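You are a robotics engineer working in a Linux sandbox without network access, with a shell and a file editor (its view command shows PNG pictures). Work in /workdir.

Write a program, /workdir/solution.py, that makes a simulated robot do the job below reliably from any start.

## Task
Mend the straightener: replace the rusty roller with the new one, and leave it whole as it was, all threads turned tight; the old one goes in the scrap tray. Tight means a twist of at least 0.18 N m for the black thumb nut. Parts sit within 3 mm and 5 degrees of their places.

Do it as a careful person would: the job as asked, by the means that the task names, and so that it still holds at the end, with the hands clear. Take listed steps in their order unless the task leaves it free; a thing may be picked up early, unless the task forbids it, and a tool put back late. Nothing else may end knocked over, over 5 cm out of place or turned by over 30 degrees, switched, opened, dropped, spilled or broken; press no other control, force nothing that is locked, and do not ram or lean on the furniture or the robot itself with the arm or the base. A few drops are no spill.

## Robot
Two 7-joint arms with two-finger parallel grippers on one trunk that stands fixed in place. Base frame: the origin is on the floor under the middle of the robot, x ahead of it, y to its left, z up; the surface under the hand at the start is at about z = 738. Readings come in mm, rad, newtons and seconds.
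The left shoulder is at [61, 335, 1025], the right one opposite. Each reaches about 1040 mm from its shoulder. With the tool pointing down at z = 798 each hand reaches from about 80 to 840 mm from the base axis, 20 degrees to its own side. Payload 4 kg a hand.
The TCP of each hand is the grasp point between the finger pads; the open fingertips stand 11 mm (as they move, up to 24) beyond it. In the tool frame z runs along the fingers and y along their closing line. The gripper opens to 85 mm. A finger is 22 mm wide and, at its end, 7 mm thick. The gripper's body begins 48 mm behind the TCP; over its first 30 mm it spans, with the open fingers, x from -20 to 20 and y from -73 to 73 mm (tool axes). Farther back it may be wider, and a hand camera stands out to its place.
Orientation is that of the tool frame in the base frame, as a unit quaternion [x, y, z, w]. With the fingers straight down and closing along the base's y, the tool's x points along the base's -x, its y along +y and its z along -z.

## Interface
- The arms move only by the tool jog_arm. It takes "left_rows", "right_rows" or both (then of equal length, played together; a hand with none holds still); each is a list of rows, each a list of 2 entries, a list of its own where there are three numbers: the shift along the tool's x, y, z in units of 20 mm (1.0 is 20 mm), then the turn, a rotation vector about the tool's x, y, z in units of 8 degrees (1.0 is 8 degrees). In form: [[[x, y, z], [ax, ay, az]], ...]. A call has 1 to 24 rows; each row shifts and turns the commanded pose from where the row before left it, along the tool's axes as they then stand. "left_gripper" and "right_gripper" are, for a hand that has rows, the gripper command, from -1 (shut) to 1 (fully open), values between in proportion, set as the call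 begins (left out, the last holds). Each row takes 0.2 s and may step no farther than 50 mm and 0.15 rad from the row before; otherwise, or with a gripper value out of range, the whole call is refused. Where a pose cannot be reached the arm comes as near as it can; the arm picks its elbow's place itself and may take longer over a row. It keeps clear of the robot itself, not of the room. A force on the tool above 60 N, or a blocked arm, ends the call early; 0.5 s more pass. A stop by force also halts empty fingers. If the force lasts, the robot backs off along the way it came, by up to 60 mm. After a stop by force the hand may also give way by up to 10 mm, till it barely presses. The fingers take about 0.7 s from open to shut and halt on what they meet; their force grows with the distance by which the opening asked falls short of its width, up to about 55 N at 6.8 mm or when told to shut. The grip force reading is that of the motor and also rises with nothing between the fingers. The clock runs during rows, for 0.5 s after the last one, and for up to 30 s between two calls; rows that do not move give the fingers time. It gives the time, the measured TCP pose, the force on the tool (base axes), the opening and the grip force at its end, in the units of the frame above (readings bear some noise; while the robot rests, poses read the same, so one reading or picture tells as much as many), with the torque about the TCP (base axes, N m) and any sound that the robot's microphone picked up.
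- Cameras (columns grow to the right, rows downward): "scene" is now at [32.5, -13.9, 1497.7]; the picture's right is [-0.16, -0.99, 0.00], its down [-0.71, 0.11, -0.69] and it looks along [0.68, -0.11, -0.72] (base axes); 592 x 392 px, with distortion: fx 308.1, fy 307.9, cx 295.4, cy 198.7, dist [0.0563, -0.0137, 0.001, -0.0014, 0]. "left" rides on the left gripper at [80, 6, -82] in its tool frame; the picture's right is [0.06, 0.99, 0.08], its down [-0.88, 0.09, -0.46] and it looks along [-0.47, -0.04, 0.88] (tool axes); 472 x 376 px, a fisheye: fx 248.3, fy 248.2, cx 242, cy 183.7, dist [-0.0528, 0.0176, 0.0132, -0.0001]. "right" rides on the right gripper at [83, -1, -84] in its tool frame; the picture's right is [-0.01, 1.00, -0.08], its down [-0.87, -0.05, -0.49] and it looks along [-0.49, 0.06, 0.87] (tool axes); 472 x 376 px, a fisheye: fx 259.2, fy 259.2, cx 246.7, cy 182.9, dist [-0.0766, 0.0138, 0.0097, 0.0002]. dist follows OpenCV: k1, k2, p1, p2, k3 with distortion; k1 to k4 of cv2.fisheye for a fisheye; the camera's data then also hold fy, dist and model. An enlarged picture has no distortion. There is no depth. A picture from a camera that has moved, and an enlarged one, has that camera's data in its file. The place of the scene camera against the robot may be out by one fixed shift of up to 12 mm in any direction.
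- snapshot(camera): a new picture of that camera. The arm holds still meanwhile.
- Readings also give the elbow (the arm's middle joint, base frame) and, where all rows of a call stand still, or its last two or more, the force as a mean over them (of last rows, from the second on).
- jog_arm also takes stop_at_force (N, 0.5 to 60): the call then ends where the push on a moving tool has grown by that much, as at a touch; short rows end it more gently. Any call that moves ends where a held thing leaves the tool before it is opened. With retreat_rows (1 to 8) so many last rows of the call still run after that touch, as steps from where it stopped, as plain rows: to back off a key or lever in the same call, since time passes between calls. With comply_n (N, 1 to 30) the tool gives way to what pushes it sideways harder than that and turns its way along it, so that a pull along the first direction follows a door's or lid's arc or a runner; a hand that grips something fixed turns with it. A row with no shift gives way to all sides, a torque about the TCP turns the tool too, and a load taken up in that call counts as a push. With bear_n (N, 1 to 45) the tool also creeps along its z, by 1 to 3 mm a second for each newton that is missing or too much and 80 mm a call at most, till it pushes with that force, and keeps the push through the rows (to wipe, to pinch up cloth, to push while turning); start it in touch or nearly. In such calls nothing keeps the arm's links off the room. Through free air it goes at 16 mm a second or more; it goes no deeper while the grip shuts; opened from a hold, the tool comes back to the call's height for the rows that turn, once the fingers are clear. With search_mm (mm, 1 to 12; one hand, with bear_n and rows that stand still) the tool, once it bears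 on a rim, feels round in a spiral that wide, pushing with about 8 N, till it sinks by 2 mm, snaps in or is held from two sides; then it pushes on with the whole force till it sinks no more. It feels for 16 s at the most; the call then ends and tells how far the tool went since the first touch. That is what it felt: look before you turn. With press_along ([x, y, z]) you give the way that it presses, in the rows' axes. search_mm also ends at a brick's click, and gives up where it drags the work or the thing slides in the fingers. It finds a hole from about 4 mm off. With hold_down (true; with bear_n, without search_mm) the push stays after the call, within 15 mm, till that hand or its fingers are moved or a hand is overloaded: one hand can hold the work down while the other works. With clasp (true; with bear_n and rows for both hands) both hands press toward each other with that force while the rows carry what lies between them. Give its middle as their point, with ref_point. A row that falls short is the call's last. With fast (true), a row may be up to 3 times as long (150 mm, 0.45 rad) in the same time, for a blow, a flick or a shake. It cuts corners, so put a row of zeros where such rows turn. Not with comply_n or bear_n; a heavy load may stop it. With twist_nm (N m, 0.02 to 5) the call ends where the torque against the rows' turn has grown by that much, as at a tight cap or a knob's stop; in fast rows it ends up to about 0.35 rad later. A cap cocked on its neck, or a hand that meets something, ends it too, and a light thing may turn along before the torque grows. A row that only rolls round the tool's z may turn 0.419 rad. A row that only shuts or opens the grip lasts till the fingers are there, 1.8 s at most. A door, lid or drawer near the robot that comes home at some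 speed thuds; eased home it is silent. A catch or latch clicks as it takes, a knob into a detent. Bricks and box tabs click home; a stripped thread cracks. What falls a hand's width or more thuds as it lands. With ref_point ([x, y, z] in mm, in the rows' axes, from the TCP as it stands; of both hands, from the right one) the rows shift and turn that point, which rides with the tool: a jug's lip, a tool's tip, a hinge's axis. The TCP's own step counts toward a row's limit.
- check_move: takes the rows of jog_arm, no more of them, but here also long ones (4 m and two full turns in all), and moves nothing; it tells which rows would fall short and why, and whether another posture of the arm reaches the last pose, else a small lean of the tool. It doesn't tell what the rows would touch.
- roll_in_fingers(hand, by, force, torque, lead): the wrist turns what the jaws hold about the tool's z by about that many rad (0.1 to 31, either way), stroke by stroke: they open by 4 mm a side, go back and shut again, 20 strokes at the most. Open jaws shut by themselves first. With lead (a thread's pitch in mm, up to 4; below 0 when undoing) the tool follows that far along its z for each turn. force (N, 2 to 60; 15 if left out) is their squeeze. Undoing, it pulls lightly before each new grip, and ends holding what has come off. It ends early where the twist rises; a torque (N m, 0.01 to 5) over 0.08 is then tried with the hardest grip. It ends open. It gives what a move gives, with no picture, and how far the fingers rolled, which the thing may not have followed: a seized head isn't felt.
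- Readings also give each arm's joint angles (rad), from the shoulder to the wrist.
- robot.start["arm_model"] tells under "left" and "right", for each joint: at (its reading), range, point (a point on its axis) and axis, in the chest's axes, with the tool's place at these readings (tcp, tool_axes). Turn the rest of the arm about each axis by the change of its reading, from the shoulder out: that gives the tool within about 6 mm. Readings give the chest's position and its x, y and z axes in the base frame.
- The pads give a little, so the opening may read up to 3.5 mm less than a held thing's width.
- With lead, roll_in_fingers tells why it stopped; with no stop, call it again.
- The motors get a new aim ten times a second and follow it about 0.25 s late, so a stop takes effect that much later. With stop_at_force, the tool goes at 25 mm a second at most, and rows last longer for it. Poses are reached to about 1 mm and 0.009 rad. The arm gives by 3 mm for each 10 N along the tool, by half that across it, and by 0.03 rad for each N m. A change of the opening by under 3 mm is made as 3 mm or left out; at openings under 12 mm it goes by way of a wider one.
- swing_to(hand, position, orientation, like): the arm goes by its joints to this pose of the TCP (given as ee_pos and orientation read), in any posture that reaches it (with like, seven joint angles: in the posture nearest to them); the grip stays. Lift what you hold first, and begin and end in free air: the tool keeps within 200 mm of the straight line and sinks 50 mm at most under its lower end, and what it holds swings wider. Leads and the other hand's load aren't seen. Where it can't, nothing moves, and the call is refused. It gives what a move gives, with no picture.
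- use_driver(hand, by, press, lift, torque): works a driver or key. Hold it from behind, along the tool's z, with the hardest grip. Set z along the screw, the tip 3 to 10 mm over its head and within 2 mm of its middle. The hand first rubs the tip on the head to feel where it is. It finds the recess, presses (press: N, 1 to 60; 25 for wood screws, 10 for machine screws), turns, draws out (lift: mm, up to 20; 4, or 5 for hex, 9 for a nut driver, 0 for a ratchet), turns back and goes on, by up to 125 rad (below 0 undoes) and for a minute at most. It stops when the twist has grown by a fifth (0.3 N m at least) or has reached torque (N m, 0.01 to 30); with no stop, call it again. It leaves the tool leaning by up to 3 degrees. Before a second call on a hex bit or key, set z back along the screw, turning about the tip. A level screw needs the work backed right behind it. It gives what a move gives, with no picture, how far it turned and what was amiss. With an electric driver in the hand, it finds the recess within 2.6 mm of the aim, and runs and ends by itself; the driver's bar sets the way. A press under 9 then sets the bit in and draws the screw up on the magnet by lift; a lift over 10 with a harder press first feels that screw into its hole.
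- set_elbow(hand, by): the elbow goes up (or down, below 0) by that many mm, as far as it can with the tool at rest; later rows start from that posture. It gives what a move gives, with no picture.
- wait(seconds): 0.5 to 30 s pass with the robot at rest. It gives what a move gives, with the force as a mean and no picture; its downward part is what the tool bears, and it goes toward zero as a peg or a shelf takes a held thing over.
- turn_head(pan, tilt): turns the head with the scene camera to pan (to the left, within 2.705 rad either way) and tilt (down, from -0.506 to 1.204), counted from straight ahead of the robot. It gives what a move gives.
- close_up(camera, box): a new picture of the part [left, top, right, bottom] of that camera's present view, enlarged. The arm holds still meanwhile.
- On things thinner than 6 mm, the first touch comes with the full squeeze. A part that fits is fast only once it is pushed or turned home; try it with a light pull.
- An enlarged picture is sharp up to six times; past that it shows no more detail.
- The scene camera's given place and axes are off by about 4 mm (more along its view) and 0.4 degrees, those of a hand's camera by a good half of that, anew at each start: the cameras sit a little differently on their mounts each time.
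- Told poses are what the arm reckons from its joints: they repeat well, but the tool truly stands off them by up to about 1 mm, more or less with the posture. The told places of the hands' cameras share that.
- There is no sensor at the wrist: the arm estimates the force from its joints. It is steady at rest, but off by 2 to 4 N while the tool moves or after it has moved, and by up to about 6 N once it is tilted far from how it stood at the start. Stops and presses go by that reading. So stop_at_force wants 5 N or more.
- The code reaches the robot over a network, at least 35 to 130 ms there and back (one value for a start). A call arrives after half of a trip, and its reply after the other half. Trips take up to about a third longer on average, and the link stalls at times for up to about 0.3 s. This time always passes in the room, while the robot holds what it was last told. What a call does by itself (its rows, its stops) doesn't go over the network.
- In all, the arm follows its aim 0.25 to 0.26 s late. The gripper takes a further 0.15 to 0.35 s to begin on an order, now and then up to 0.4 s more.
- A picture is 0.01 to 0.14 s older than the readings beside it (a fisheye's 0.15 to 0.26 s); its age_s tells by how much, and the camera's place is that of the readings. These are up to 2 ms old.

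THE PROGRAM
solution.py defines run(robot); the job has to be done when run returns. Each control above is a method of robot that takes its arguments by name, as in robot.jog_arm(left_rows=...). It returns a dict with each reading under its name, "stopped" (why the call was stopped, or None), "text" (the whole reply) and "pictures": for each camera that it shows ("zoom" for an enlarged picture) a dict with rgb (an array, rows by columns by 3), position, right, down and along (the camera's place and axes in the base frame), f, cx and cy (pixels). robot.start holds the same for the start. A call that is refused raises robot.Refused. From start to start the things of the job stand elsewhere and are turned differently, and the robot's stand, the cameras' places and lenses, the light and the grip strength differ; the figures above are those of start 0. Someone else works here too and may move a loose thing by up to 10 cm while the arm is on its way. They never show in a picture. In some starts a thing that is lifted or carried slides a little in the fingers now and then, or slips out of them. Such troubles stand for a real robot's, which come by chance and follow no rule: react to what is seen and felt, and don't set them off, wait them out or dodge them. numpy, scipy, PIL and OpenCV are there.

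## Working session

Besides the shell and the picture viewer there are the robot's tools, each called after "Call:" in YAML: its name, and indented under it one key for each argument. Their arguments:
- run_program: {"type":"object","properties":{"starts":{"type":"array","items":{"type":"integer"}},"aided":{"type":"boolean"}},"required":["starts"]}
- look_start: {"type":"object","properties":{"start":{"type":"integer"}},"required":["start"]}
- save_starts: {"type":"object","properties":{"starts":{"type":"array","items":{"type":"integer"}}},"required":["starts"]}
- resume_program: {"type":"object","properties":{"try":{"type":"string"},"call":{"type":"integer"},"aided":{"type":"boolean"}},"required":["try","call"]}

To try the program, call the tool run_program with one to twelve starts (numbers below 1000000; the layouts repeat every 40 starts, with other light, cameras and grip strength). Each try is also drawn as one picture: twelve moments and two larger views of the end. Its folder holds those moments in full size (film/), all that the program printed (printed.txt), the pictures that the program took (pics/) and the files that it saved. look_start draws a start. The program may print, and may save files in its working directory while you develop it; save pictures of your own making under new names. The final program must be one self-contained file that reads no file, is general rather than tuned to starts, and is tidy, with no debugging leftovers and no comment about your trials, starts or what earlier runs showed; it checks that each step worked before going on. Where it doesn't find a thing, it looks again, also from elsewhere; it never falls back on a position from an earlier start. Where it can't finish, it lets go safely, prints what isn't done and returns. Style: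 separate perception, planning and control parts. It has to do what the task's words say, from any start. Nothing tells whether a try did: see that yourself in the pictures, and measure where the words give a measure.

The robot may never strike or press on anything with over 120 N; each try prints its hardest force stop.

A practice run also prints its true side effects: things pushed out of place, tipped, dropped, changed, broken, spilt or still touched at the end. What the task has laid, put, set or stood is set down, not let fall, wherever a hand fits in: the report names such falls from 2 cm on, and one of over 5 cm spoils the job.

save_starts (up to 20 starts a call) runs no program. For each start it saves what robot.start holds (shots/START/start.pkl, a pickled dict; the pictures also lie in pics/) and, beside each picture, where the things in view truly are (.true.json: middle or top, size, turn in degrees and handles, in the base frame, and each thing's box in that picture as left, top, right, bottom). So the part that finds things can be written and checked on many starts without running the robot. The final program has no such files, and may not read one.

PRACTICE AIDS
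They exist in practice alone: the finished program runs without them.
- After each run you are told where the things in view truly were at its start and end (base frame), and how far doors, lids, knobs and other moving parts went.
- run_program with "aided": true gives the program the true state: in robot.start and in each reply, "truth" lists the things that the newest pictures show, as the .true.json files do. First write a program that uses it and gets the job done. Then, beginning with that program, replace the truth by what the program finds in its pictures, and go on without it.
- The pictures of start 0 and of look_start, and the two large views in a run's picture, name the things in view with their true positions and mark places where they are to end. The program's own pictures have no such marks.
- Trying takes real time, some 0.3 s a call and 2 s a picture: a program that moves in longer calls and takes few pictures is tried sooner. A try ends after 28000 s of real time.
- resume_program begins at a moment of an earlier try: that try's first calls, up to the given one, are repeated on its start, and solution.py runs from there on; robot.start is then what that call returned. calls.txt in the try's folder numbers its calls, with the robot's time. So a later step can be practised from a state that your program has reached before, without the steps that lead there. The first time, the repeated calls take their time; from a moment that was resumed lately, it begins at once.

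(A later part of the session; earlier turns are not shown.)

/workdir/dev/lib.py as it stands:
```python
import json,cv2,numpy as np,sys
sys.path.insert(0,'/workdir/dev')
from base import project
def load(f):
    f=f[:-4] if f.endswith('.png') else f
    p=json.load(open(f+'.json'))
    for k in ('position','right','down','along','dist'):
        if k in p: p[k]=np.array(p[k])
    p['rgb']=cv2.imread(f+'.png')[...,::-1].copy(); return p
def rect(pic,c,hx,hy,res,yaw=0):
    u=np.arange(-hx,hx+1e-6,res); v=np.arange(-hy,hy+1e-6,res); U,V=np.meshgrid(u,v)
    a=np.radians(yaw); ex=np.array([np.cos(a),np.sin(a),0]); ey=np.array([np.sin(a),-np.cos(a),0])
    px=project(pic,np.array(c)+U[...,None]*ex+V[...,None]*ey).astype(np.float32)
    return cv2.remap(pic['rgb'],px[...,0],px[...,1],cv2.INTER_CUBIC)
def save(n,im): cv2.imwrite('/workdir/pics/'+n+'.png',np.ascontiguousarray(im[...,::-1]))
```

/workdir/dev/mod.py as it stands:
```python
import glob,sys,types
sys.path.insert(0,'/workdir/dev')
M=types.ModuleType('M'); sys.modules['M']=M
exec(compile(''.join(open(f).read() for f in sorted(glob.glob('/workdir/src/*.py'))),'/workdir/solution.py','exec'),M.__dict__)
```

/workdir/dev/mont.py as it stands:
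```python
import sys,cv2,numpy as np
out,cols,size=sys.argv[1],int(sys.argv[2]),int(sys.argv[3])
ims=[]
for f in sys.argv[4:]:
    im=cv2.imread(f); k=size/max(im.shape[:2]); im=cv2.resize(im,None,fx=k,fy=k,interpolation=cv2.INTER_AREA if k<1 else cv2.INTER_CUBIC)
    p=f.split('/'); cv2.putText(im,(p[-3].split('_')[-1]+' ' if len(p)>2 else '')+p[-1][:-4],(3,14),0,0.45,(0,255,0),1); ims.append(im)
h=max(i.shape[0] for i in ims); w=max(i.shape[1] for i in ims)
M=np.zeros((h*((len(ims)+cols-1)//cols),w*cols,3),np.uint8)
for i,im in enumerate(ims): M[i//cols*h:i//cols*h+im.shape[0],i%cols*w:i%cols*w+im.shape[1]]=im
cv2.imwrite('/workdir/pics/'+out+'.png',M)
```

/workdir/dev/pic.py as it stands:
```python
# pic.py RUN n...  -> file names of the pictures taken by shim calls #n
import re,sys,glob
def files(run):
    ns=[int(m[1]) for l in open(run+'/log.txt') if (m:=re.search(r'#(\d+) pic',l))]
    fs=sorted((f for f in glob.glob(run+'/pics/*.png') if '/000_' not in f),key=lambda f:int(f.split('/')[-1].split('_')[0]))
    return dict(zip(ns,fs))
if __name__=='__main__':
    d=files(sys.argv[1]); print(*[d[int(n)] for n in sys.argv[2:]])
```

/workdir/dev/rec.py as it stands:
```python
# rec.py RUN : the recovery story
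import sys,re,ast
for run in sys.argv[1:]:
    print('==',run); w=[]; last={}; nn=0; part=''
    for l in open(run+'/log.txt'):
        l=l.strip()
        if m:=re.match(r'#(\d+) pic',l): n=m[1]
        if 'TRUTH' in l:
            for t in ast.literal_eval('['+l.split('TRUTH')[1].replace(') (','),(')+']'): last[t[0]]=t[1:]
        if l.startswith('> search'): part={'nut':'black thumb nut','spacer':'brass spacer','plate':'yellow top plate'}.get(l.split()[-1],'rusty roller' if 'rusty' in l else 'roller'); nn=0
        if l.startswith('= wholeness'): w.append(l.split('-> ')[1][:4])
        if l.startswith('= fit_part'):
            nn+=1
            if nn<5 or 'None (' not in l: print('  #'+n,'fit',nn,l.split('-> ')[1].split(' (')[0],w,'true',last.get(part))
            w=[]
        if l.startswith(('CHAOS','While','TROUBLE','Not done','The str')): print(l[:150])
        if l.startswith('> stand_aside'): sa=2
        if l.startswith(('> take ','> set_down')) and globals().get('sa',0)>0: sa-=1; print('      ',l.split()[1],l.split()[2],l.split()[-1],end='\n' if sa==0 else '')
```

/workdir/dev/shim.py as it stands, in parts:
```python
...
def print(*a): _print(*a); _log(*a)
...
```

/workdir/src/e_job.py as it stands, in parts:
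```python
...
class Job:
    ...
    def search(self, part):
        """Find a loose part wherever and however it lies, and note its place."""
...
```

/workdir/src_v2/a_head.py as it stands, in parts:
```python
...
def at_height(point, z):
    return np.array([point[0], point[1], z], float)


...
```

Call:
run_program:
  starts: [0,1,2,3,4,5,6,7,8,9,10,11]
  aided: true

```text
start 0: the program ran to its end; ended at 1841 s after 1212 calls; force stops 0; side effects: st spacer0 was dropped, not set down; picture: runs/023_start0/film.png
truly, at the start (base frame, mm): roller middle [671.0, -329.0, 745.0], turned -80.0 degrees; roller middle [684.0, -141.0, 775.0], turned -102.0 degrees; roller middle [672.0, -192.0, 775.0], turned -102.0 degrees; yellow top plate middle [691.0, -169.0, 798.0], turned -102.0 degrees; black thumb nut middle [709.0, -90.0, 813.0], turned -167.0 degrees; black thumb nut middle [674.0, -249.0, 813.0], turned 63.0 degrees; scrap top [807.0, -26.0, 742.0], turned -90.0 degrees
truly, at the end (base frame, mm): roller middle [716.0, -120.0, 775.0], turned -11.0 degrees; brass spacer middle [687.0, -108.0, 776.0], turned -58.0 degrees; roller middle [705.0, -172.0, 775.0], turned -102.0 degrees; brass spacer middle [705.0, -172.0, 787.0], turned -102.0 degrees; roller middle [693.0, -224.0, 775.0], turned -102.0 degrees; brass spacer middle [693.0, -224.0, 787.0], turned -102.0 degrees; roller middle [684.0, -141.0, 775.0], turned -102.0 degrees; brass spacer middle [684.0, -141.0, 787.0], turned -102.0 degrees; roller middle [672.0, -192.0, 775.0], turned -102.0 degrees; brass spacer middle [672.0, -192.0, 787.0], turned -102.0 degrees; yellow top plate middle [570.0, -142.0, 743.0], turned -102.0 degrees; black thumb nut middle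 [464.0, -204.0, 746.0], turned -93.0 degrees; black thumb nut middle [389.0, -203.0, 746.0], turned -74.0 degrees; rusty roller middle [807.0, -24.0, 749.0], turned -54.0 degrees; scrap top [807.0, -26.0, 742.0], turned -90.0 degrees
While trying to take the first thumb nut off: stopped in row 9 (right hand): the held thing left the tool; the commanded pose is now the measured one
CHAOS drop top plate at 0.99 [ 571. -142.  850.]
While trying to take the top plate off: dropped
CHAOS drop rusty roller at 0.34 [ 620. -104.  850.]
While trying to put the rusty roller in the scrap tray: dropped
CHAOS drop spacer at 0.83 [ 680. -112.  850.]
While trying to put the spacer on: dropped
While trying to put the spacer on: the fingers can't get at the spacer
While trying to put the spacer on: the fingers can't get at the spacer
While trying to put the spacer on: the spacer is not seen
While trying to put the spacer on: the fingers can't get at the spacer
While trying to put the spacer on: the fingers can't get at the spacer
While trying to put the spacer on: the spacer is not seen
Not done: put the spacer on; put the top plate on; screw the first thumb nut tight; screw the second thumb nut tight

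start 1: the program ran to its end; ended at 1026 s after 616 calls; force stops 0; side effects: none; picture: runs/023_start1/film.png
truly, at the start (base frame, mm): roller middle [623.0, -47.0, 785.0], turned -95.0 degrees; roller middle [562.0, -289.0, 754.0], turned 102.0 degrees; yellow top plate middle [635.0, -75.0, 808.0], turned -95.0 degrees; black thumb nut middle [642.0, 6.0, 822.0], turned 135.0 degrees; black thumb nut middle [627.0, -157.0, 822.0], turned -95.0 degrees; rusty roller middle [619.0, -100.0, 785.0], turned -95.0 degrees; scrap top [652.0, 127.0, 751.0], turned -118.0 degrees; scrap tray middle [652.0, 127.0, 761.0], turned -118.0 degrees
truly, at the end (base frame, mm): roller middle [653.0, -24.0, 785.0], turned -95.0 degrees; brass spacer middle [653.0, -24.0, 797.0], turned -95.0 degrees; roller middle [648.0, -76.0, 785.0], turned -95.0 degrees; brass spacer middle [648.0, -76.0, 797.0], turned -95.0 degrees; roller middle [644.0, -129.0, 785.0], turned -95.0 degrees; brass spacer middle [644.0, -129.0, 797.0], turned -95.0 degrees; roller middle [623.0, -47.0, 785.0], turned -95.0 degrees; brass spacer middle [623.0, -47.0, 797.0], turned -95.0 degrees; roller middle [619.0, -100.0, 785.0], turned 89.0 degrees; brass spacer middle [353.0, -157.0, 755.0], turned 31.0 degrees; yellow top plate middle [510.0, -63.0, 752.0], turned -95.0 degrees; black thumb nut middle [427.0, 25.0, 756.0], turned 2.0 degrees; black thumb nut middle [414.0, -137.0, 756.0], turned 78.0 degrees; rusty roller middle [663.0, 145.0, 758.0], turned 14.0 degrees; scrap top [660.0, 144.0, 751.0], turned -118.0 degrees
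CHAOS drop second thumb nut at 0.20 [ 585. -152.  859.]
While trying to take the second thumb nut off: dropped
CHAOS drop spacer at 0.38 [535. -87. 859.]
While trying to take its spacer off: dropped
While trying to take its spacer off: the fingers can't get at the spacer
CHAOS drop rusty roller at 0.69 [617.  41. 859.]
While trying to put the rusty roller in the scrap tray: dropped
While trying to put the spacer on: the spacer is not in the fingers
While trying to put the spacer on: the spacer is not in the fingers
While trying to put the spacer on: the spacer is not in the fingers
While trying to put the spacer on: the spacer is not in the fingers
While trying to put the spacer on: the spacer is not in the fingers
While trying to put the spacer on: the spacer is not in the fingers
While trying to put the spacer on: the spacer is not in the fingers
Not done: put the spacer on; put the top plate on; screw the first thumb nut tight; screw the second thumb nut tight

start 2: the program ran to its end; ended at 1149 s after 654 calls; force stops 0; side effects: none; picture: runs/023_start2/film.png
truly, at the start (base frame, mm): roller middle [815.0, -249.0, 739.0], turned -138.0 degrees; roller middle [669.0, -99.0, 769.0], turned -81.0 degrees; roller middle [676.0, -151.0, 769.0], turned -81.0 degrees; yellow top plate middle [686.0, -123.0, 793.0], turned -81.0 degrees; black thumb nut middle [674.0, -43.0, 806.0], turned -81.0 degrees; black thumb nut middle [698.0, -204.0, 807.0], turned 122.0 degrees; scrap top [796.0, 185.0, 736.0], turned -86.0 degrees; scrap tray middle [796.0, 185.0, 747.0], turned -86.0 degrees
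truly, at the end (base frame, mm): roller middle [700.0, -121.0, 769.0], turned -136.0 degrees; brass spacer middle [700.0, -121.0, 781.0], turned -81.0 degrees; roller middle [707.0, -173.0, 769.0], turned -81.0 degrees; brass spacer middle [707.0, -173.0, 781.0], turned -81.0 degrees; roller middle [669.0, -99.0, 769.0], turned -81.0 degrees; brass spacer middle [669.0, -99.0, 781.0], turned -81.0 degrees; roller middle [676.0, -151.0, 769.0], turned -81.0 degrees; brass spacer middle [676.0, -151.0, 781.0], turned -81.0 degrees; yellow top plate middle [686.0, -123.0, 793.0], turned -81.0 degrees; black thumb nut middle [674.0, -43.0, 806.0], turned -94.0 degrees; black thumb nut middle [623.0, -152.0, 744.0], turned -2.0 degrees; rusty roller middle [797.0, 188.0, 743.0], turned -25.0 degrees; scrap top [796.0, 185.0, 736.0], turned -86.0 degrees
CHAOS drop top plate at 0.84 [ 582. -138.  845.]
While trying to take the top plate off: dropped
CHAOS drop rusty roller at 0.04 [ 426. -139.  845.]
While trying to put the rusty roller in the scrap tray: dropped
CHAOS drop spacer at 0.12 [ 514. -147.  845.]
While trying to put the spacer on: dropped
While trying to screw the first thumb nut tight: stopped in row 11 (right hand): the held thing left the tool; the commanded pose is now the measured one
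CHAOS drop first thumb nut at 0.12 [ 444. -210.  845.]
While trying to screw the first thumb nut tight: dropped
The first thumb nut is down and tight with 0.40 N m.
CHAOS drop second thumb nut at 0.57 [ 607. -218.  845.]
While trying to screw the second thumb nut tight: dropped
While trying to screw the second thumb nut tight: the fingers can't get at the second thumb nut
While trying to screw the second thumb nut tight: the fingers can't get at the second thumb nut
While trying to screw the second thumb nut tight: the fingers can't get at the second thumb nut
While trying to screw the second thumb nut tight: the fingers can't get at the second thumb nut
While trying to screw the second thumb nut tight: the fingers can't get at the second thumb nut
While trying to screw the second thumb nut tight: the fingers can't get at the second thumb nut
Not done: screw the second thumb nut tight

start 3: the program ran to its end; ended at 1306 s after 807 calls; force stops 0; side effects: none; picture: runs/023_start3/film.png
truly, at the start (base frame, mm): roller middle [588.0, -109.0, 772.0], turned -97.0 degrees; roller middle [645.0, -242.0, 739.0], turned -63.0 degrees; yellow top plate middle [599.0, -139.0, 798.0], turned -97.0 degrees; black thumb nut middle [610.0, -51.0, 813.0], turned 68.0 degrees; black thumb nut middle [589.0, -227.0, 814.0], turned 135.0 degrees; rusty roller middle [581.0, -166.0, 772.0], turned -97.0 degrees; scrap top [678.0, 137.0, 735.0], turned -108.0 degrees; scrap tray middle [678.0, 137.0, 746.0], turned -108.0 degrees
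truly, at the end (base frame, mm): roller middle [588.0, -109.0, 772.0], turned -97.0 degrees; brass spacer middle [588.0, -109.0, 785.0], turned -97.0 degrees; roller middle [581.0, -166.0, 772.0], turned -64.0 degrees; brass spacer middle [581.0, -166.0, 785.0], turned -92.0 degrees; yellow top plate middle [599.0, -139.0, 798.0], turned -97.0 degrees; black thumb nut middle [300.0, -203.0, 741.0], turned -167.0 degrees; black thumb nut middle [376.0, -203.0, 741.0], turned -46.0 degrees; rusty roller middle [680.0, 138.0, 743.0], turned -68.0 degrees; scrap top [678.0, 137.0, 735.0], turned -108.0 degrees
CHAOS drop second thumb nut at 0.40 [ 503. -217.  852.]
While trying to take the second thumb nut off: dropped
CHAOS drop spacer at 0.11 [ 556. -162.  852.]
While trying to take its spacer off: dropped
CHAOS drop rusty roller at 0.64 [ 442. -142.  852.]
While trying to put the rusty roller in the scrap tray: dropped
CHAOS drop first thumb nut at 0.64 [533. -41. 852.]
While trying to screw the first thumb nut tight: dropped
While trying to screw the first thumb nut tight: the first thumb nut does not stand up
While trying to screw the first thumb nut tight: the first thumb nut does not stand up
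While trying to screw the first thumb nut tight: the first thumb nut does not stand up
While trying to screw the first thumb nut tight: the first thumb nut does not stand up
While trying to screw the first thumb nut tight: the first thumb nut does not stand up
While trying to screw the first thumb nut tight: the first thumb nut does not stand up
Not done: screw the first thumb nut tight; screw the second thumb nut tight

start 4: the program ran to its end; ended at 1363 s after 766 calls; force stops 0; side effects: none; picture: runs/023_start4/film.png
truly, at the start (base frame, mm): roller middle [627.0, -54.0, 741.0], turned 51.0 degrees; roller middle [706.0, -66.0, 771.0], turned -99.0 degrees; brass spacer middle [706.0, -66.0, 783.0], turned -99.0 degrees; roller middle [697.0, -118.0, 771.0], turned -99.0 degrees; yellow top plate middle [715.0, -95.0, 794.0], turned -99.0 degrees; black thumb nut middle [728.0, -15.0, 808.0], turned -99.0 degrees; black thumb nut middle [701.0, -175.0, 809.0], turned 118.0 degrees; scrap top [727.0, 162.0, 738.0], turned -90.0 degrees; scrap tray middle [727.0, 162.0, 749.0], turned -90.0 degrees
truly, at the end (base frame, mm): roller middle [737.0, -45.0, 771.0], turned 143.0 degrees; roller middle [720.0, -149.0, 771.0], turned -99.0 degrees; roller middle [705.0, -66.0, 771.0], turned -100.0 degrees; brass spacer middle [705.0, -66.0, 783.0], turned -101.0 degrees; roller middle [697.0, -118.0, 771.0], turned -99.0 degrees; yellow top plate middle [714.0, -95.0, 794.0], turned -99.0 degrees; black thumb nut middle [728.0, -15.0, 808.0], turned -10.0 degrees; black thumb nut middle [701.0, -175.0, 808.0], turned 123.0 degrees; rusty roller middle [727.0, 160.0, 745.0], turned -152.0 degrees; scrap top [727.0, 162.0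, 738.0], turned -90.0 degrees
CHAOS drop first thumb nut at 0.45 [630.   0. 846.]
While trying to take the first thumb nut off: dropped
CHAOS drop second thumb nut at 0.79 [ 580. -170.  847.]
While trying to take the second thumb nut off: dropped
CHAOS drop spacer at 0.42 [665. -32. 846.]
While trying to take its spacer off: dropped
While trying to put the rusty roller in the scrap tray: stopped in row 5 (right hand): the held thing left the tool; the commanded pose is now the measured one
CHAOS drop rusty roller at 0.67 [656. 120. 847.]
While trying to put the rusty roller in the scrap tray: dropped
While trying to put the new roller on: stopped in row 3 (right hand): the held thing left the tool; the commanded pose is now the measured one
CHAOS drop new roller at 0.98 [734. -45. 846.]
While trying to put the new roller on: dropped
The first thumb nut is down and tight with 0.41 N m.
The second thumb nut is down and tight with 0.37 N m.
The straightener is mended.

start 5: the program ran to its end; ended at 809 s after 455 calls; force stops 0; side effects: st rusty was dropped, not set down; st nut0 was dropped, not set down; picture: runs/023_start5/film.png
truly, at the start (base frame, mm): roller middle [672.0, -172.0, 776.0], turned -99.0 degrees; roller middle [540.0, -391.0, 746.0], turned 82.0 degrees; yellow top plate middle [682.0, -200.0, 799.0], turned -99.0 degrees; black thumb nut middle [694.0, -121.0, 813.0], turned -15.0 degrees; black thumb nut middle [670.0, -279.0, 812.0], turned -99.0 degrees; rusty roller middle [664.0, -224.0, 776.0], turned -99.0 degrees; scrap top [771.0, 126.0, 743.0], turned -113.0 degrees; leaflet middle [844.0, -248.0, 863.0], turned -98.0 degrees; scrap tray middle [771.0, 126.0, 754.0], turned -113.0 degrees
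truly, at the end (base frame, mm): 
While trying to take the first thumb nut off: stopped in row 14 (right hand): the held thing left the tool; the commanded pose is now the measured one
CHAOS drop top plate at 0.74 [ 590. -131.  850.]
While trying to take the top plate off: dropped
CHAOS drop spacer at 0.72 [ 508. -179.  851.]
While trying to take its spacer off: dropped
CHAOS drop rusty roller at 0.27 [732. 131. 964.]
While trying to put the rusty roller in the scrap tray: dropped
CHAOS drop first thumb nut at 0.82 [ 649. -141.  851.]
While trying to screw the first thumb nut tight: dropped
While trying to screw the first thumb nut tight: the fingers can't get at the first thumb nut
While trying to screw the first thumb nut tight: the fingers can't get at the first thumb nut
While trying to screw the first thumb nut tight: the fingers can't get at the first thumb nut
While trying to screw the first thumb nut tight: the fingers can't get at the first thumb nut
While trying to screw the first thumb nut tight: the fingers can't get at the first thumb nut
While trying to screw the first thumb nut tight: the fingers can't get at the first thumb nut
Not done: screw the first thumb nut tight; screw the second thumb nut tight

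start 6: the program ran to its end; ended at 1216 s after 698 calls; force stops 0; side effects: none; picture: runs/023_start6/film.png
truly, at the start (base frame, mm): roller middle [673.0, -23.0, 785.0], turned -78.0 degrees; yellow top plate middle [694.0, -48.0, 810.0], turned -78.0 degrees; black thumb nut middle [675.0, 38.0, 825.0], turned 23.0 degrees; black thumb nut middle [712.0, -133.0, 824.0], turned -78.0 degrees; rusty roller middle [685.0, -79.0, 785.0], turned -78.0 degrees; scrap top [663.0, 169.0, 748.0], turned -99.0 degrees; scrap tray middle [663.0, 169.0, 759.0], turned -99.0 degrees
truly, at the end (base frame, mm): roller middle [696.0, 11.0, 785.0], turned -78.0 degrees; brass spacer middle [696.0, 11.0, 798.0], turned -78.0 degrees; roller middle [708.0, -45.0, 785.0], turned -78.0 degrees; brass spacer middle [708.0, -45.0, 798.0], turned -78.0 degrees; roller middle [720.0, -101.0, 785.0], turned -78.0 degrees; brass spacer middle [720.0, -101.0, 798.0], turned -78.0 degrees; roller middle [673.0, -23.0, 785.0], turned -78.0 degrees; brass spacer middle [673.0, -23.0, 798.0], turned -78.0 degrees; roller middle [685.0, -79.0, 785.0], turned 93.0 degrees; brass spacer middle [685.0, -79.0, 798.0], turned 112.0 degrees; yellow top plate middle [633.0, -61.0, 754.0], turned -78.0 degrees; black thumb nut middle [466.0, -7.0, 754.0], turned -155.0 degrees; black thumb nut middle [503.0, -180.0, 754.0], turned -65.0 degrees; rusty roller middle [664.0, 173.0, 756.0], turned -34.0 degrees; scrap top [663.0, 169.0, 748.0], turned -99.0 degrees
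CHAOS drop second thumb nut at 0.18 [ 674. -142.  864.]
While trying to take the second thumb nut off: dropped
CHAOS drop spacer at 0.01 [682. -79. 864.]
While trying to take its spacer off: dropped
CHAOS drop rusty roller at 0.44 [548.  23. 863.]
While trying to put the rusty roller in the scrap tray: dropped
CHAOS drop top plate at 0.53 [637. -60. 863.]
While trying to put the top plate on: dropped
While trying to put the top plate on: the fingers can't get at the top plate
While trying to put the top plate on: the fingers can't get at the top plate
While trying to put the top plate on: the fingers can't get at the top plate
While trying to put the top plate on: the fingers can't get at the top plate
While trying to put the top plate on: the fingers can't get at the top plate
While trying to put the top plate on: the fingers can't get at the top plate
Not done: put the top plate on; screw the first thumb nut tight; screw the second thumb nut tight

start 7: the program ran to its end; ended at 1218 s after 712 calls; force stops 0; side effects: none; picture: runs/023_start7/film.png
truly, at the start (base frame, mm): roller middle [597.0, -115.0, 779.0], turned -97.0 degrees; roller middle [524.0, -97.0, 745.0], turned -92.0 degrees; yellow top plate middle [608.0, -147.0, 806.0], turned -97.0 degrees; black thumb nut middle [620.0, -56.0, 821.0], turned -97.0 degrees; black thumb nut middle [597.0, -238.0, 821.0], turned -97.0 degrees; rusty roller middle [589.0, -175.0, 779.0], turned -97.0 degrees; scrap top [681.0, 181.0, 741.0], turned -65.0 degrees; scrap tray middle [681.0, 181.0, 752.0], turned -65.0 degrees
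truly, at the end (base frame, mm): 
CHAOS drop first thumb nut at 0.42 [530. -45. 862.]
While trying to take the first thumb nut off: dropped
CHAOS drop second thumb nut at 0.73 [ 441. -219.  862.]
While trying to take the second thumb nut off: dropped
CHAOS drop top plate at 0.52 [522. -86. 862.]
While trying to take the top plate off: dropped
CHAOS drop rusty roller at 0.83 [422. -80. 861.]
While trying to put the rusty roller in the scrap tray: dropped
While trying to put the new roller on: stopped in row 4 (right hand): the held thing left the tool; the commanded pose is now the measured one
CHAOS drop new roller at 0.32 [ 559. -139.  862.]
While trying to put the new roller on: dropped
While trying to put the new roller on: the new roller does not go home
CHAOS drop spacer at 0.20 [ 480. -154.  862.]
While trying to put the spacer on: dropped
The first thumb nut is down and tight with 0.40 N m.
The second thumb nut is down and tight with 0.40 N m.
The straightener is mended.

start 8: the program ran to its end; ended at 1238 s after 774 calls; force stops 0; side effects: st nut1 was dropped, not set down; picture: runs/023_start8/film.png
truly, at the start (base frame, mm): roller middle [765.0, -178.0, 754.0], turned 103.0 degrees; roller middle [652.0, -184.0, 784.0], turned -105.0 degrees; roller middle [638.0, -235.0, 784.0], turned -105.0 degrees; yellow top plate middle [658.0, -213.0, 807.0], turned -105.0 degrees; black thumb nut middle [679.0, -134.0, 822.0], turned 128.0 degrees; black thumb nut middle [638.0, -291.0, 821.0], turned -105.0 degrees; scrap top [803.0, 0.0, 751.0], turned -131.0 degrees
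truly, at the end (base frame, mm): roller middle [765.0, -178.0, 754.0], turned 103.0 degrees; brass spacer middle [561.0, -142.0, 755.0], turned 151.0 degrees; roller middle [671.0, -216.0, 784.0], turned -105.0 degrees; brass spacer middle [671.0, -216.0, 796.0], turned -105.0 degrees; roller middle [658.0, -267.0, 784.0], turned -105.0 degrees; brass spacer middle [658.0, -267.0, 796.0], turned -105.0 degrees; roller middle [652.0, -184.0, 784.0], turned -105.0 degrees; brass spacer middle [652.0, -184.0, 796.0], turned -105.0 degrees; roller middle [638.0, -235.0, 784.0], turned -105.0 degrees; brass spacer middle [638.0, -235.0, 796.0], turned -105.0 degrees; yellow top plate middle [538.0, -106.0, 752.0], turned -105.0 degrees; black thumb nut middle [430.0, -237.0, 755.0], turned 179.0 degrees; black thumb nut middle [550.0, -275.0, 755.0], turned -66.0 degrees; rusty roller middle [685.0, -165.0, 784.0], turned -103.0 degrees; scrap top [803.0, 0.0, 751.0], turned -131.0 degrees
CHAOS drop first thumb nut at 0.81 [510. -90. 860.]
While trying to take the first thumb nut off: dropped
CHAOS drop second thumb nut at 0.31 [ 551. -275.  860.]
While trying to take the second thumb nut off: dropped
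CHAOS drop spacer at 0.09 [ 666. -159.  859.]
While trying to take its spacer off: dropped
While trying to take its spacer off: the fingers can't get at the spacer
While trying to take its spacer off: the fingers can't get at the spacer
While trying to take its spacer off: the fingers can't get at the spacer
While trying to take its spacer off: the fingers can't get at the spacer
While trying to take its spacer off: the fingers can't get at the spacer
While trying to take its spacer off: the fingers can't get at the spacer
Not done: take its spacer off; put the rusty roller in the scrap tray; put the new roller on; put the spacer on; put the top plate on; screw the first thumb nut tight; screw the second thumb nut tight

start 9: the program ran to its end; ended at 648 s after 392 calls; force stops 0; side effects: st nut1 was dropped, not set down; picture: runs/023_start9/film.png
truly, at the start (base frame, mm): roller middle [608.0, -468.0, 749.0], turned 180.0 degrees; roller middle [628.0, -164.0, 784.0], turned -99.0 degrees; roller middle [618.0, -224.0, 784.0], turned -99.0 degrees; brass spacer middle [618.0, -224.0, 798.0], turned -99.0 degrees; yellow top plate middle [638.0, -197.0, 810.0], turned -99.0 degrees; black thumb nut middle [653.0, -105.0, 826.0], turned -99.0 degrees; black thumb nut middle [624.0, -288.0, 826.0], turned -99.0 degrees; scrap top [591.0, 110.0, 745.0], turned -78.0 degrees; scrap tray middle [591.0, 110.0, 755.0], turned -78.0 degrees
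truly, at the end (base frame, mm): roller middle [663.0, -139.0, 784.0], turned -99.0 degrees; brass spacer middle [663.0, -139.0, 798.0], turned -99.0 degrees; roller middle [654.0, -199.0, 784.0], turned -99.0 degrees; brass spacer middle [654.0, -199.0, 798.0], turned -99.0 degrees; roller middle [608.0, -468.0, 749.0], turned 180.0 degrees; brass spacer middle [562.0, 21.0, 751.0], turned -76.0 degrees; roller middle [628.0, -164.0, 784.0], turned -99.0 degrees; brass spacer middle [627.0, -164.0, 798.0], turned -94.0 degrees; roller middle [618.0, -224.0, 784.0], turned -99.0 degrees; brass spacer middle [618.0, -224.0, 798.0], turned -99.0 degrees; yellow top plate middle [496.0, -217.0, 747.0], turned -89.0 degrees; black thumb nut middle [442.0, -72.0, 751.0], turned -156.0 degrees; black thumb nut middle [557.0, -292.0, 753.0], turned -3.0 degrees; rusty roller middle [644.0, -259.0, 784.0], turned -99.0 degrees; scrap top [591.0, 112.0, 745.0], turned -78.0 degrees
CHAOS drop second thumb nut at 0.31 [ 558. -278.  865.]
While trying to take the second thumb nut off: dropped
CHAOS drop top plate at 0.16 [ 610. -206.  866.]
While trying to take the top plate off: dropped
CHAOS drop spacer at 0.27 [ 583. -250.  866.]
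While trying to take its spacer off: dropped
While trying to take its spacer off: the fingers can't get at the spacer
While trying to take its spacer off: the fingers can't get at the spacer
While trying to take its spacer off: the fingers can't get at the spacer
While trying to take its spacer off: the fingers can't get at the spacer
While trying to take its spacer off: the fingers can't get at the spacer
While trying to take its spacer off: the fingers can't get at the spacer
Not done: take its spacer off; put the rusty roller in the scrap tray; put the new roller on; put the spacer on; put the top plate on; screw the first thumb nut tight; screw the second thumb nut tight

start 10: the program ran to its end; ended at 2148 s after 1238 calls; force stops 0; side effects: none; picture: runs/023_start10/film.png
truly, at the start (base frame, mm): roller middle [643.0, -232.0, 741.0], turned 94.0 degrees; roller middle [682.0, -44.0, 773.0], turned -94.0 degrees; roller middle [678.0, -100.0, 773.0], turned -94.0 degrees; brass spacer middle [678.0, -100.0, 786.0], turned -94.0 degrees; yellow top plate middle [694.0, -73.0, 798.0], turned -94.0 degrees; black thumb nut middle [700.0, 13.0, 812.0], turned -94.0 degrees; black thumb nut middle [689.0, -159.0, 814.0], turned 129.0 degrees; scrap top [676.0, 172.0, 738.0], turned -110.0 degrees; scrap tray middle [676.0, 172.0, 749.0], turned -110.0 degrees
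truly, at the end (base frame, mm): roller middle [712.0, -18.0, 773.0], turned -94.0 degrees; roller middle [709.0, -74.0, 773.0], turned -94.0 degrees; roller middle [643.0, -232.0, 741.0], turned 94.0 degrees; brass spacer middle [606.0, -65.0, 743.0], turned -177.0 degrees; roller middle [682.0, -44.0, 773.0], turned -94.0 degrees; brass spacer middle [682.0, -44.0, 786.0], turned -94.0 degrees; roller middle [678.0, -100.0, 773.0], turned -94.0 degrees; brass spacer middle [678.0, -100.0, 786.0], turned -94.0 degrees; yellow top plate middle [570.0, -65.0, 739.0], turned -94.0 degrees; black thumb nut middle [488.0, 29.0, 743.0], turned -35.0 degrees; black thumb nut middle [474.0, -146.0, 743.0], turned -91.0 degrees; rusty roller middle [705.0, -130.0, 773.0], turned -94.0 degrees; scrap top [676.0, 172.0, 738.0], turned -110.0 degrees
While trying to take the top plate off: stopped in row 1 (right hand): the held thing left the tool; the commanded pose is now the measured one
CHAOS drop spacer at 0.26 [ 649. -116.  851.]
While trying to take its spacer off: dropped
While trying to take its spacer off: the spacer is not seen
While trying to take its spacer off: the spacer is not seen
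While trying to take its spacer off: the spacer is not seen
While trying to take its spacer off: the fingers can't get at the spacer
While trying to take its spacer off: the fingers can't get at the spacer
While trying to take its spacer off: the fingers can't get at the spacer
Not done: take its spacer off; put the rusty roller in the scrap tray; put the new roller on; put the spacer on; put the top plate on; screw the first thumb nut tight; screw the second thumb nut tight

start 11: the program ran to its end; ended at 517 s after 263 calls; force stops 0; side effects: st nut1 was dropped, not set down; picture: runs/023_start11/film.png
truly, at the start (base frame, mm): roller middle [541.0, -62.0, 745.0], turned -101.0 degrees; roller middle [593.0, 24.0, 780.0], turned -87.0 degrees; brass spacer middle [593.0, 24.0, 793.0], turned -87.0 degrees; roller middle [596.0, -37.0, 780.0], turned -87.0 degrees; brass spacer middle [596.0, -37.0, 793.0], turned -87.0 degrees; yellow top plate middle [610.0, -6.0, 806.0], turned -87.0 degrees; black thumb nut middle [605.0, 87.0, 823.0], turned -13.0 degrees; black thumb nut middle [616.0, -98.0, 822.0], turned 87.0 degrees; scrap top [546.0, 234.0, 741.0], turned -32.0 degrees; scrap tray middle [546.0, 234.0, 752.0], turned -32.0 degrees
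truly, at the end (base frame, mm): roller middle [622.0, 55.0, 780.0], turned -87.0 degrees; brass spacer middle [622.0, 55.0, 793.0], turned -87.0 degrees; roller middle [541.0, -62.0, 745.0], turned -101.0 degrees; brass spacer middle [351.0, -17.0, 743.0], turned -49.0 degrees; roller middle [629.0, -65.0, 780.0], turned -87.0 degrees; brass spacer middle [629.0, -65.0, 793.0], turned -87.0 degrees; roller middle [593.0, 24.0, 780.0], turned -87.0 degrees; brass spacer middle [593.0, 24.0, 793.0], turned -87.0 degrees; roller middle [596.0, -37.0, 780.0], turned -87.0 degrees; brass spacer middle [596.0, -37.0, 793.0], turned -87.0 degrees; yellow top plate middle [440.0, -102.0, 743.0], turned -87.0 degrees; black thumb nut middle [390.0, 75.0, 747.0], turned 16.0 degrees; black thumb nut middle [530.0, -101.0, 747.0], turned 55.0 degrees; rusty roller middle [579.0, 82.0, 788.0], turned -179.0 degrees; scrap top [546.0, 234.0, 741.0], turned -32.0 degrees; scrap tray middle [546.0, 234.0, 752.0], turned -32.0 degrees
CHAOS drop second thumb nut at 0.38 [ 533. -103.  862.]
While trying to take the second thumb nut off: dropped
CHAOS drop rusty roller at 0.43 [578.  79. 861.]
While trying to put the rusty roller in the scrap tray: dropped
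While trying to put the rusty roller in the scrap tray: the fingers can't get at the rusty roller
While trying to put the rusty roller in the scrap tray: the fingers can't get at the rusty roller
While trying to put the rusty roller in the scrap tray: the fingers can't get at the rusty roller
While trying to put the rusty roller in the scrap tray: the fingers can't get at the rusty roller
While trying to put the rusty roller in the scrap tray: the fingers can't get at the rusty roller
While trying to put the rusty roller in the scrap tray: the fingers can't get at the rusty roller
Not done: put the rusty roller in the scrap tray; put the new roller on; put the spacer on; put the top plate on; screw the first thumb nut tight; screw the second thumb nut tight
```

```bash
cd /workdir && cat > /tmp/e.py <<'E'
import re,sys,subprocess
from pic import files
fs=[]
for s in (0,1,2,3,5,6,8,9,10,11):
    run=f'runs/023_start{s}'; F=files(run); n=None
    for l in open(run+'/log.txt'):
        l=l.strip()
        if m:=re.match(r'#(\d+) pic',l): n=int(m[1])
        if l.startswith('= fit_part') and 'None (' not in l: last=(n,l.split('-> ')[1][:70],l.split()[3],l.split(' -> ')[0].split()[-1])
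        if "can't get at" in l or 'does not stand up' in l: break
    print(s,last); fs.append(F[last[0]])
subprocess.run(['dev/py','dev/mont.py','f1','5','270',*fs])
E
dev/py /tmp/e.py; dev/py dev/rec.py runs/023_start1 | cut -c1-150| head -20;  dev/py dev/rec.py runs/023_start3 | cut -c1-150| sed -n 11,24p
```

```text
0 (451, 'P([ 683.43 -109.87  778.27],None,tilt 89 to 32) (2.8s)', 'spacer', '737.07')
1 (333, 'P([587.18 -71.8  754.96],None,tilt 86 to 171) (3.1s)', 'spacer', '746.49')
2 (566, 'P([ 734.43 -200.23  773.  ],None,tilt 86 to -172) (4.3s)', 'nut', '732.25')
3 (425, 'P([ 298.3  -201.47  736.64],None,tilt 50 to 89) (4.1s)', 'nut', '730.66')
5 (404, 'P([ 640.12 -139.31  756.11],None,tilt 180 to -180) (5.4s)', 'nut', '739.40')
6 (646, 'P([632.82 -60.66 749.2 ],-77.75,tilt 11 to -168) (0.3s)', 'plate', '744.79')
8 (374, 'P([ 564.36 -137.36  755.4 ],None,tilt 88 to -119) (2.9s)', 'spacer', '746.93')
9 (334, 'P([555.99  20.18 750.63],None,tilt 89 to 14) (2.8s)', 'spacer', '740.91')
10 (1073, 'P([605.1  -59.8  742.27],None,tilt 90 to -87) (3.0s)', 'spacer', '733.26')
11 (212, 'P([578.68  72.85 786.91],None,tilt 90 to 90) (2.8s)', 'roller', '737.34')
== runs/023_start1
  #30 fit 1 P([ 563.65 -288.16  746.49],None) [] true ((644.0, -129.0, 785.0), -95.0, 0)
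CHAOS drop second thumb nut at 0.20 [ 585. -152.  859.]
While trying to take the second thumb nut off: dropped
  #157 fit 1 P([423.28 -92.3  763.48],None,tilt 180 to -180) ['0.40', '0.43'] true ((427.0, 25.0, 756.0), 2.0, 0)
       take right S(33,-35)       set_down right S(-41,32)
  #181 fit 1 P([ 408.21 -132.41  758.23],None,tilt 90 to -43) ['0.37', '0.57'] true ((414.0, -139.0, 759.0), -134.0, 90)
       take right S(137,30)       set_down right S(29,-33)
CHAOS drop spacer at 0.38 [535. -87. 859.]
While trying to take its spacer off: dropped
  #240 fit 1 None ['0.12'] true ((582.0, -72.0, 756.0), -99.0, 90)
  #246 fit 2 P([616.52  34.76 746.49],None) [] true ((582.0, -72.0, 756.0), -99.0, 90)
  #252 fit 3 P([ 654.19 -183.12  746.49],None) [] true ((582.0, -72.0, 756.0), -99.0, 90)
  #258 fit 4 P([ 598.53 -178.07  746.49],None) [] true ((582.0, -72.0, 756.0), -99.0, 90)
  #273 fit 6 P([ 598.65 -178.03  746.49],None) [] true ((582.0, -72.0, 756.0), -99.0, 90)
  #321 fit 13 P([616.14  34.76 746.49],None) [] true ((582.0, -72.0, 756.0), -99.0, 90)
  #327 fit 14 P([673.48  28.99 746.49],None) [] true ((582.0, -72.0, 756.0), -99.0, 90)
  #333 fit 15 P([587.18 -71.8  754.96],None,tilt 86 to 171) ['0.48', '0.61'] true ((582.0, -72.0, 756.0), -99.0, 90)
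While trying to take its spacer off: the fingers can't get at the spacer
  #343 fit 1 None ['0.16'] true ((582.0, -72.0, 756.0), -99.0, 90)
CHAOS drop rusty roller at 0.64 [ 442. -142.  852.]
While trying to put the rusty roller in the scrap tray: dropped
  #276 fit 1 P([ 394.92 -134.01  730.66],None) [] true ((396.0, -133.0, 739.0), -105.0, 180)
CHAOS drop first thumb nut at 0.64 [533. -41. 852.]
While trying to screw the first thumb nut tight: dropped
  #399 fit 1 P([531.73 -41.87 736.73],None,tilt 51 to -15) ['0.31', '0.33'] true ((540.0, -44.0, 743.0), -116.0, 47)
       take right S(-15,-10)       set_down right S(90,-10)
  #425 fit 1 P([ 298.3  -201.47  736.64],None,tilt 50 to 89) ['0.29', '0.39'] true ((299.0, -194.0, 743.0), -10.0, 48)
       take right S(89,-25)       set_down right S(-67,10)
       take right S(28,-5)       set_down right S(28,-5)
       take right S(28,-5)       set_down right S(28,-5)
       take right S(28,-5)       set_down right S(28,-5)
While trying to screw the first thumb nut tight: the first thumb nut does not stand up
       take right S(28,-5)       set_down right S(28,-5)
```

View /workdir/pics/f1.png

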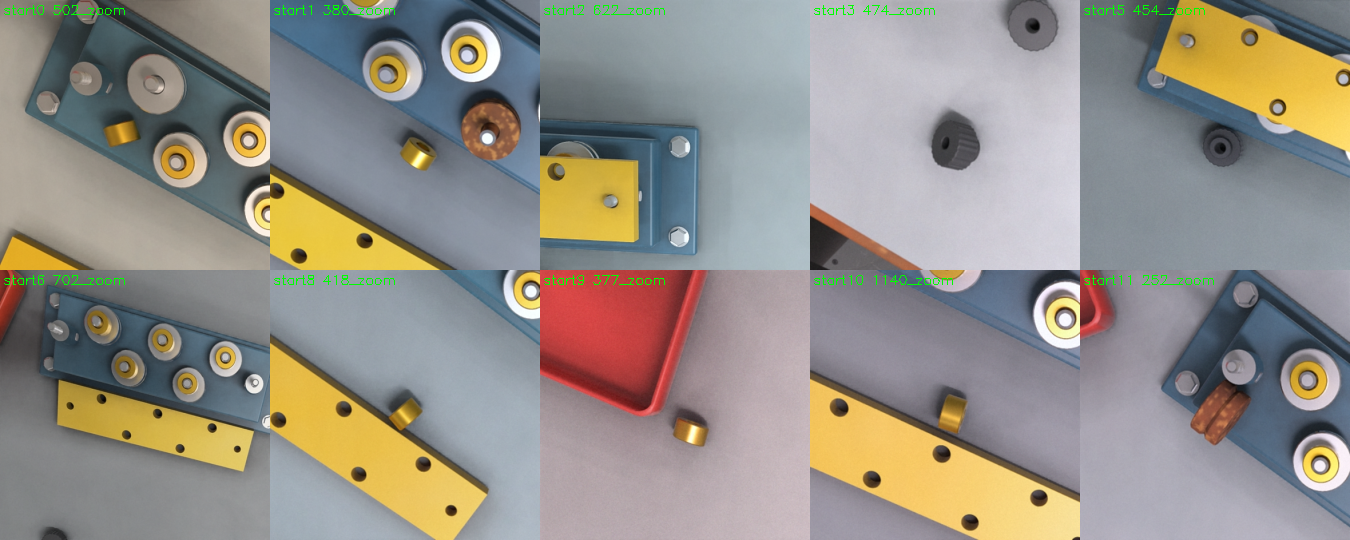

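```bash
cd /workdir && grep -n -B14 "put the spacer on: the spacer is not in" runs/023_start1/log.txt | sed -n 1,32p | grep -v wholeness | cut -c1-200; dev/py dev/rec.py runs/023_start10 | cut -c1-130 | sed -n 4,14p
cat > /tmp/g.py <<'E'
from mod import M
from M import *
from lib import *
from pic import files
import re
run='runs/022_start31'; F=files(run); L=open(run+'/log.txt').read()
n=int(re.search(r'find_rust.*?#(\d+) pic',L,re.S)[1]); m=re.search(r'take right top plate P\(\[(.*?)\],(.*?)\)',L); c=np.array(m[1].split(),float); yaw=float(m[2]); k=175.03/172; tz=c[2]-58.5*k
ims=[]
for z in (8,31):
    im=rect(load(F[n]),at_height(c,tz+z*k),130*k,50*k,k/5,yaw)
    for x in range(-130,131,10): cv2.line(im,((x+130)*5,245),((x+130)*5,255),(255,0,0))
    for y in range(-50,51,10): cv2.line(im,(0,(y+50)*5),(1300 if y%20==0 else 20,(y+50)*5),(255,0,0))
    ims.append(im)
print(F[n])
run='runs/023_start6'; F=files(run); k=174.96/172; ims=[]
for n in (643,646):
  for z in (8,31):
    im=rect(load(F[n]),np.array([694,-48,744.8+z*k]),130*k,50*k,k/2.5,-78)
    for x in range(-120,121,20): cv2.line(im,(int((x+130)*2.5),0),(int((x+130)*2.5),250),(255,0,0))
    for y in range(-40,41,40): cv2.line(im,(0,int((y+50)*2.5)),(1300,int((y+50)*2.5)),(255,0,0))
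    ims.append(im)
save('f1',np.vstack([np.hstack(ims[:2]),np.hstack(ims[2:])]))
E
dev/py /tmp/g.py
```

```text
960-     #547 922s mv [ 322.5 -182.   859.1] S(29,0) e [-0.3  0.8 -0.3] [ 0.   0.  -0.1] F [-0.2 -0.1 -1.4] Tz 0.07 w 38.0  
961-     #549 pic right [195, 103, 292, 199] 
962-      = find_rings view spacer [353.9, -164.27, 756.31] 17 -> [[353.95, -164.26, 756.31]] (0.0s)
963-     = find_part view spacer [353.9, -164.27, 746.49] 17 -> [P([ 353.95 -164.26  746.49],None)] (0.0s)
964-    = inspect  -> P([ 353.95 -164.26  746.49],None) (0.1s)
965-   > level_stances right spacer [P([ 353.95 -164.26  746.49],None),P([ 619.67 -100.17  790.86],None)] [0,3,6,9,12,16,20,25,30]
966-   = level_stances  -> [S(29,0),S(-8,0)] (0.2s)
967-  = make_ready  -> [S(29,0),S(-8,0)] (0.3s)
968-  > take right spacer P([ 353.95 -164.26  746.49],None) S(29,0)
969-   #550 924s mv [ 353.9 -164.3  859.1] S(29,0) e [ 0.4  0.5 -0.1] [-0.   0.1  0.1] F [-0.7 -0.6  0.3] Tz 0.17 w 26.0  
970-   > reach_round right spacer P([ 353.95 -164.26  746.49],None) S(29,0)
971-    #551 925s mv [ 353.9 -164.3  784.5] S(29,0) e [-0.7  0.2 -0.8] [-0.1 -0.   0.1] F [-0.3 -0.1 -1.4] Tz -0.02 w 26.0  [ 0.4  0.5 -0.1  2.2  0.1  0.5 -0.1]
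972-    #552 928s mv [ 353.9 -164.3  754.5] S(29,0) e [-0.2  0.6  0. ] [-0.1  0.1 -0. ] F [ 0.  -1.8 -0.3] Tz 0.21 w 26.0  
973-   #553 929s jaws 0 w 10.1 75.7 F [ 0.3 -2.  -0.2] Tz 0.21 0.23 
974:While trying to put the spacer on: the spacer is not in the fingers
--
983-     #557 936s mv [ 322.6 -181.9  859.1] S(29,0) e [ 0.5 -0.2 -0.5] [ 0.1  0.1 -0. ] F [-0.4 -0.5 -0.9] Tz 0.09 w 19.6  
984-     #559 pic right [193, 102, 290, 199] TRUTH ('brass spacer', (357.0, -161.0, 756.0), 29.0, 90)
985-      = find_rings view spacer [353.95, -164.26, 756.31] 17 -> [[360.9, -158.25, 756.31]] (0.0s)
986-     = find_part view spacer [353.95, -164.26, 746.49] 17 -> [P([ 360.9  -158.25  746.49],None)] (0.0s)
987-    = inspect  -> P([ 360.9  -158.25  746.49],None) (0.1s)
988-   > level_stances right spacer [P([ 360.9  -158.25  746.49],None),P([ 619.67 -100.17  790.86],None)] [0,3,6,9,12,16,20,25,30]
989-   = level_stances  -> [S(30,0),S(-8,0)] (0.2s)
990-  = make_ready  -> [S(30,0),S(-8,0)] (0.3s)
991-  > take right spacer P([ 360.9  -158.25  746.49],None) S(30,0)
992-   #560 940s mv [ 360.9 -158.2  859.1] S(30,0) e [ 0.3 -0.7 -0.3] [-0.3 -0.2  0.3] F [ 1.  -0.1 -1.6] Tz 0.12 w 26.4  
993-   > reach_round right spacer P([ 360.9  -158.25  746.49],None) S(30,0)
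994-    #561 941s mv [ 360.9 -158.2  784.5] S(30,0) e [ 0.7 -0.4  0. ] [ 0.  -0.1 -0.2] F [ 0.2 -0.6  0. ] Tz 0.0 w 26.4  [ 0.4  0.5 -0.1  2.2  0.1  0.5 -0.1]
995-    #562 943s mv [ 360.9 -158.2  754.5] S(30,0) e [ 0.4 -0.4 -0.4] [ 0.  -0.1 -0.2] F [ 0.1 -1.2 -0.1] Tz 0.24 w 26.4  
996-   #563 945s jaws 0 w 10.1 75.8 F [ 0.1 -1.1  0. ] Tz 0.24 0.25 
997:While trying to put the spacer on: the spacer is not in the fingers
--
CHAOS drop spacer at 0.26 [ 649. -116.  851.]
While trying to take its spacer off: dropped
  #222 fit 1 None ['0.05'] true ((606.0, -65.0, 743.0), -177.0, 90)
  #228 fit 2 None ['0.14'] true ((606.0, -65.0, 743.0), -177.0, 90)
  #234 fit 3 None ['0.05'] true ((606.0, -65.0, 743.0), -177.0, 90)
  #240 fit 4 None ['0.06'] true ((606.0, -65.0, 743.0), -177.0, 90)
  #303 fit 13 P([730.14  37.58 733.26],None) [] true ((606.0, -65.0, 743.0), -177.0, 90)
  #309 fit 14 P([670.42  40.84 733.26],None) [] true ((606.0, -65.0, 743.0), -177.0, 90)
While trying to take its spacer off: the spacer is not seen
  #487 fit 1 None ['0.04'] true ((606.0, -65.0, 743.0), -177.0, 90)
  #493 fit 2 None ['0.13'] true ((606.0, -65.0, 743.0), -177.0, 90)
runs/022_start31/pics/182_zoom.png
```

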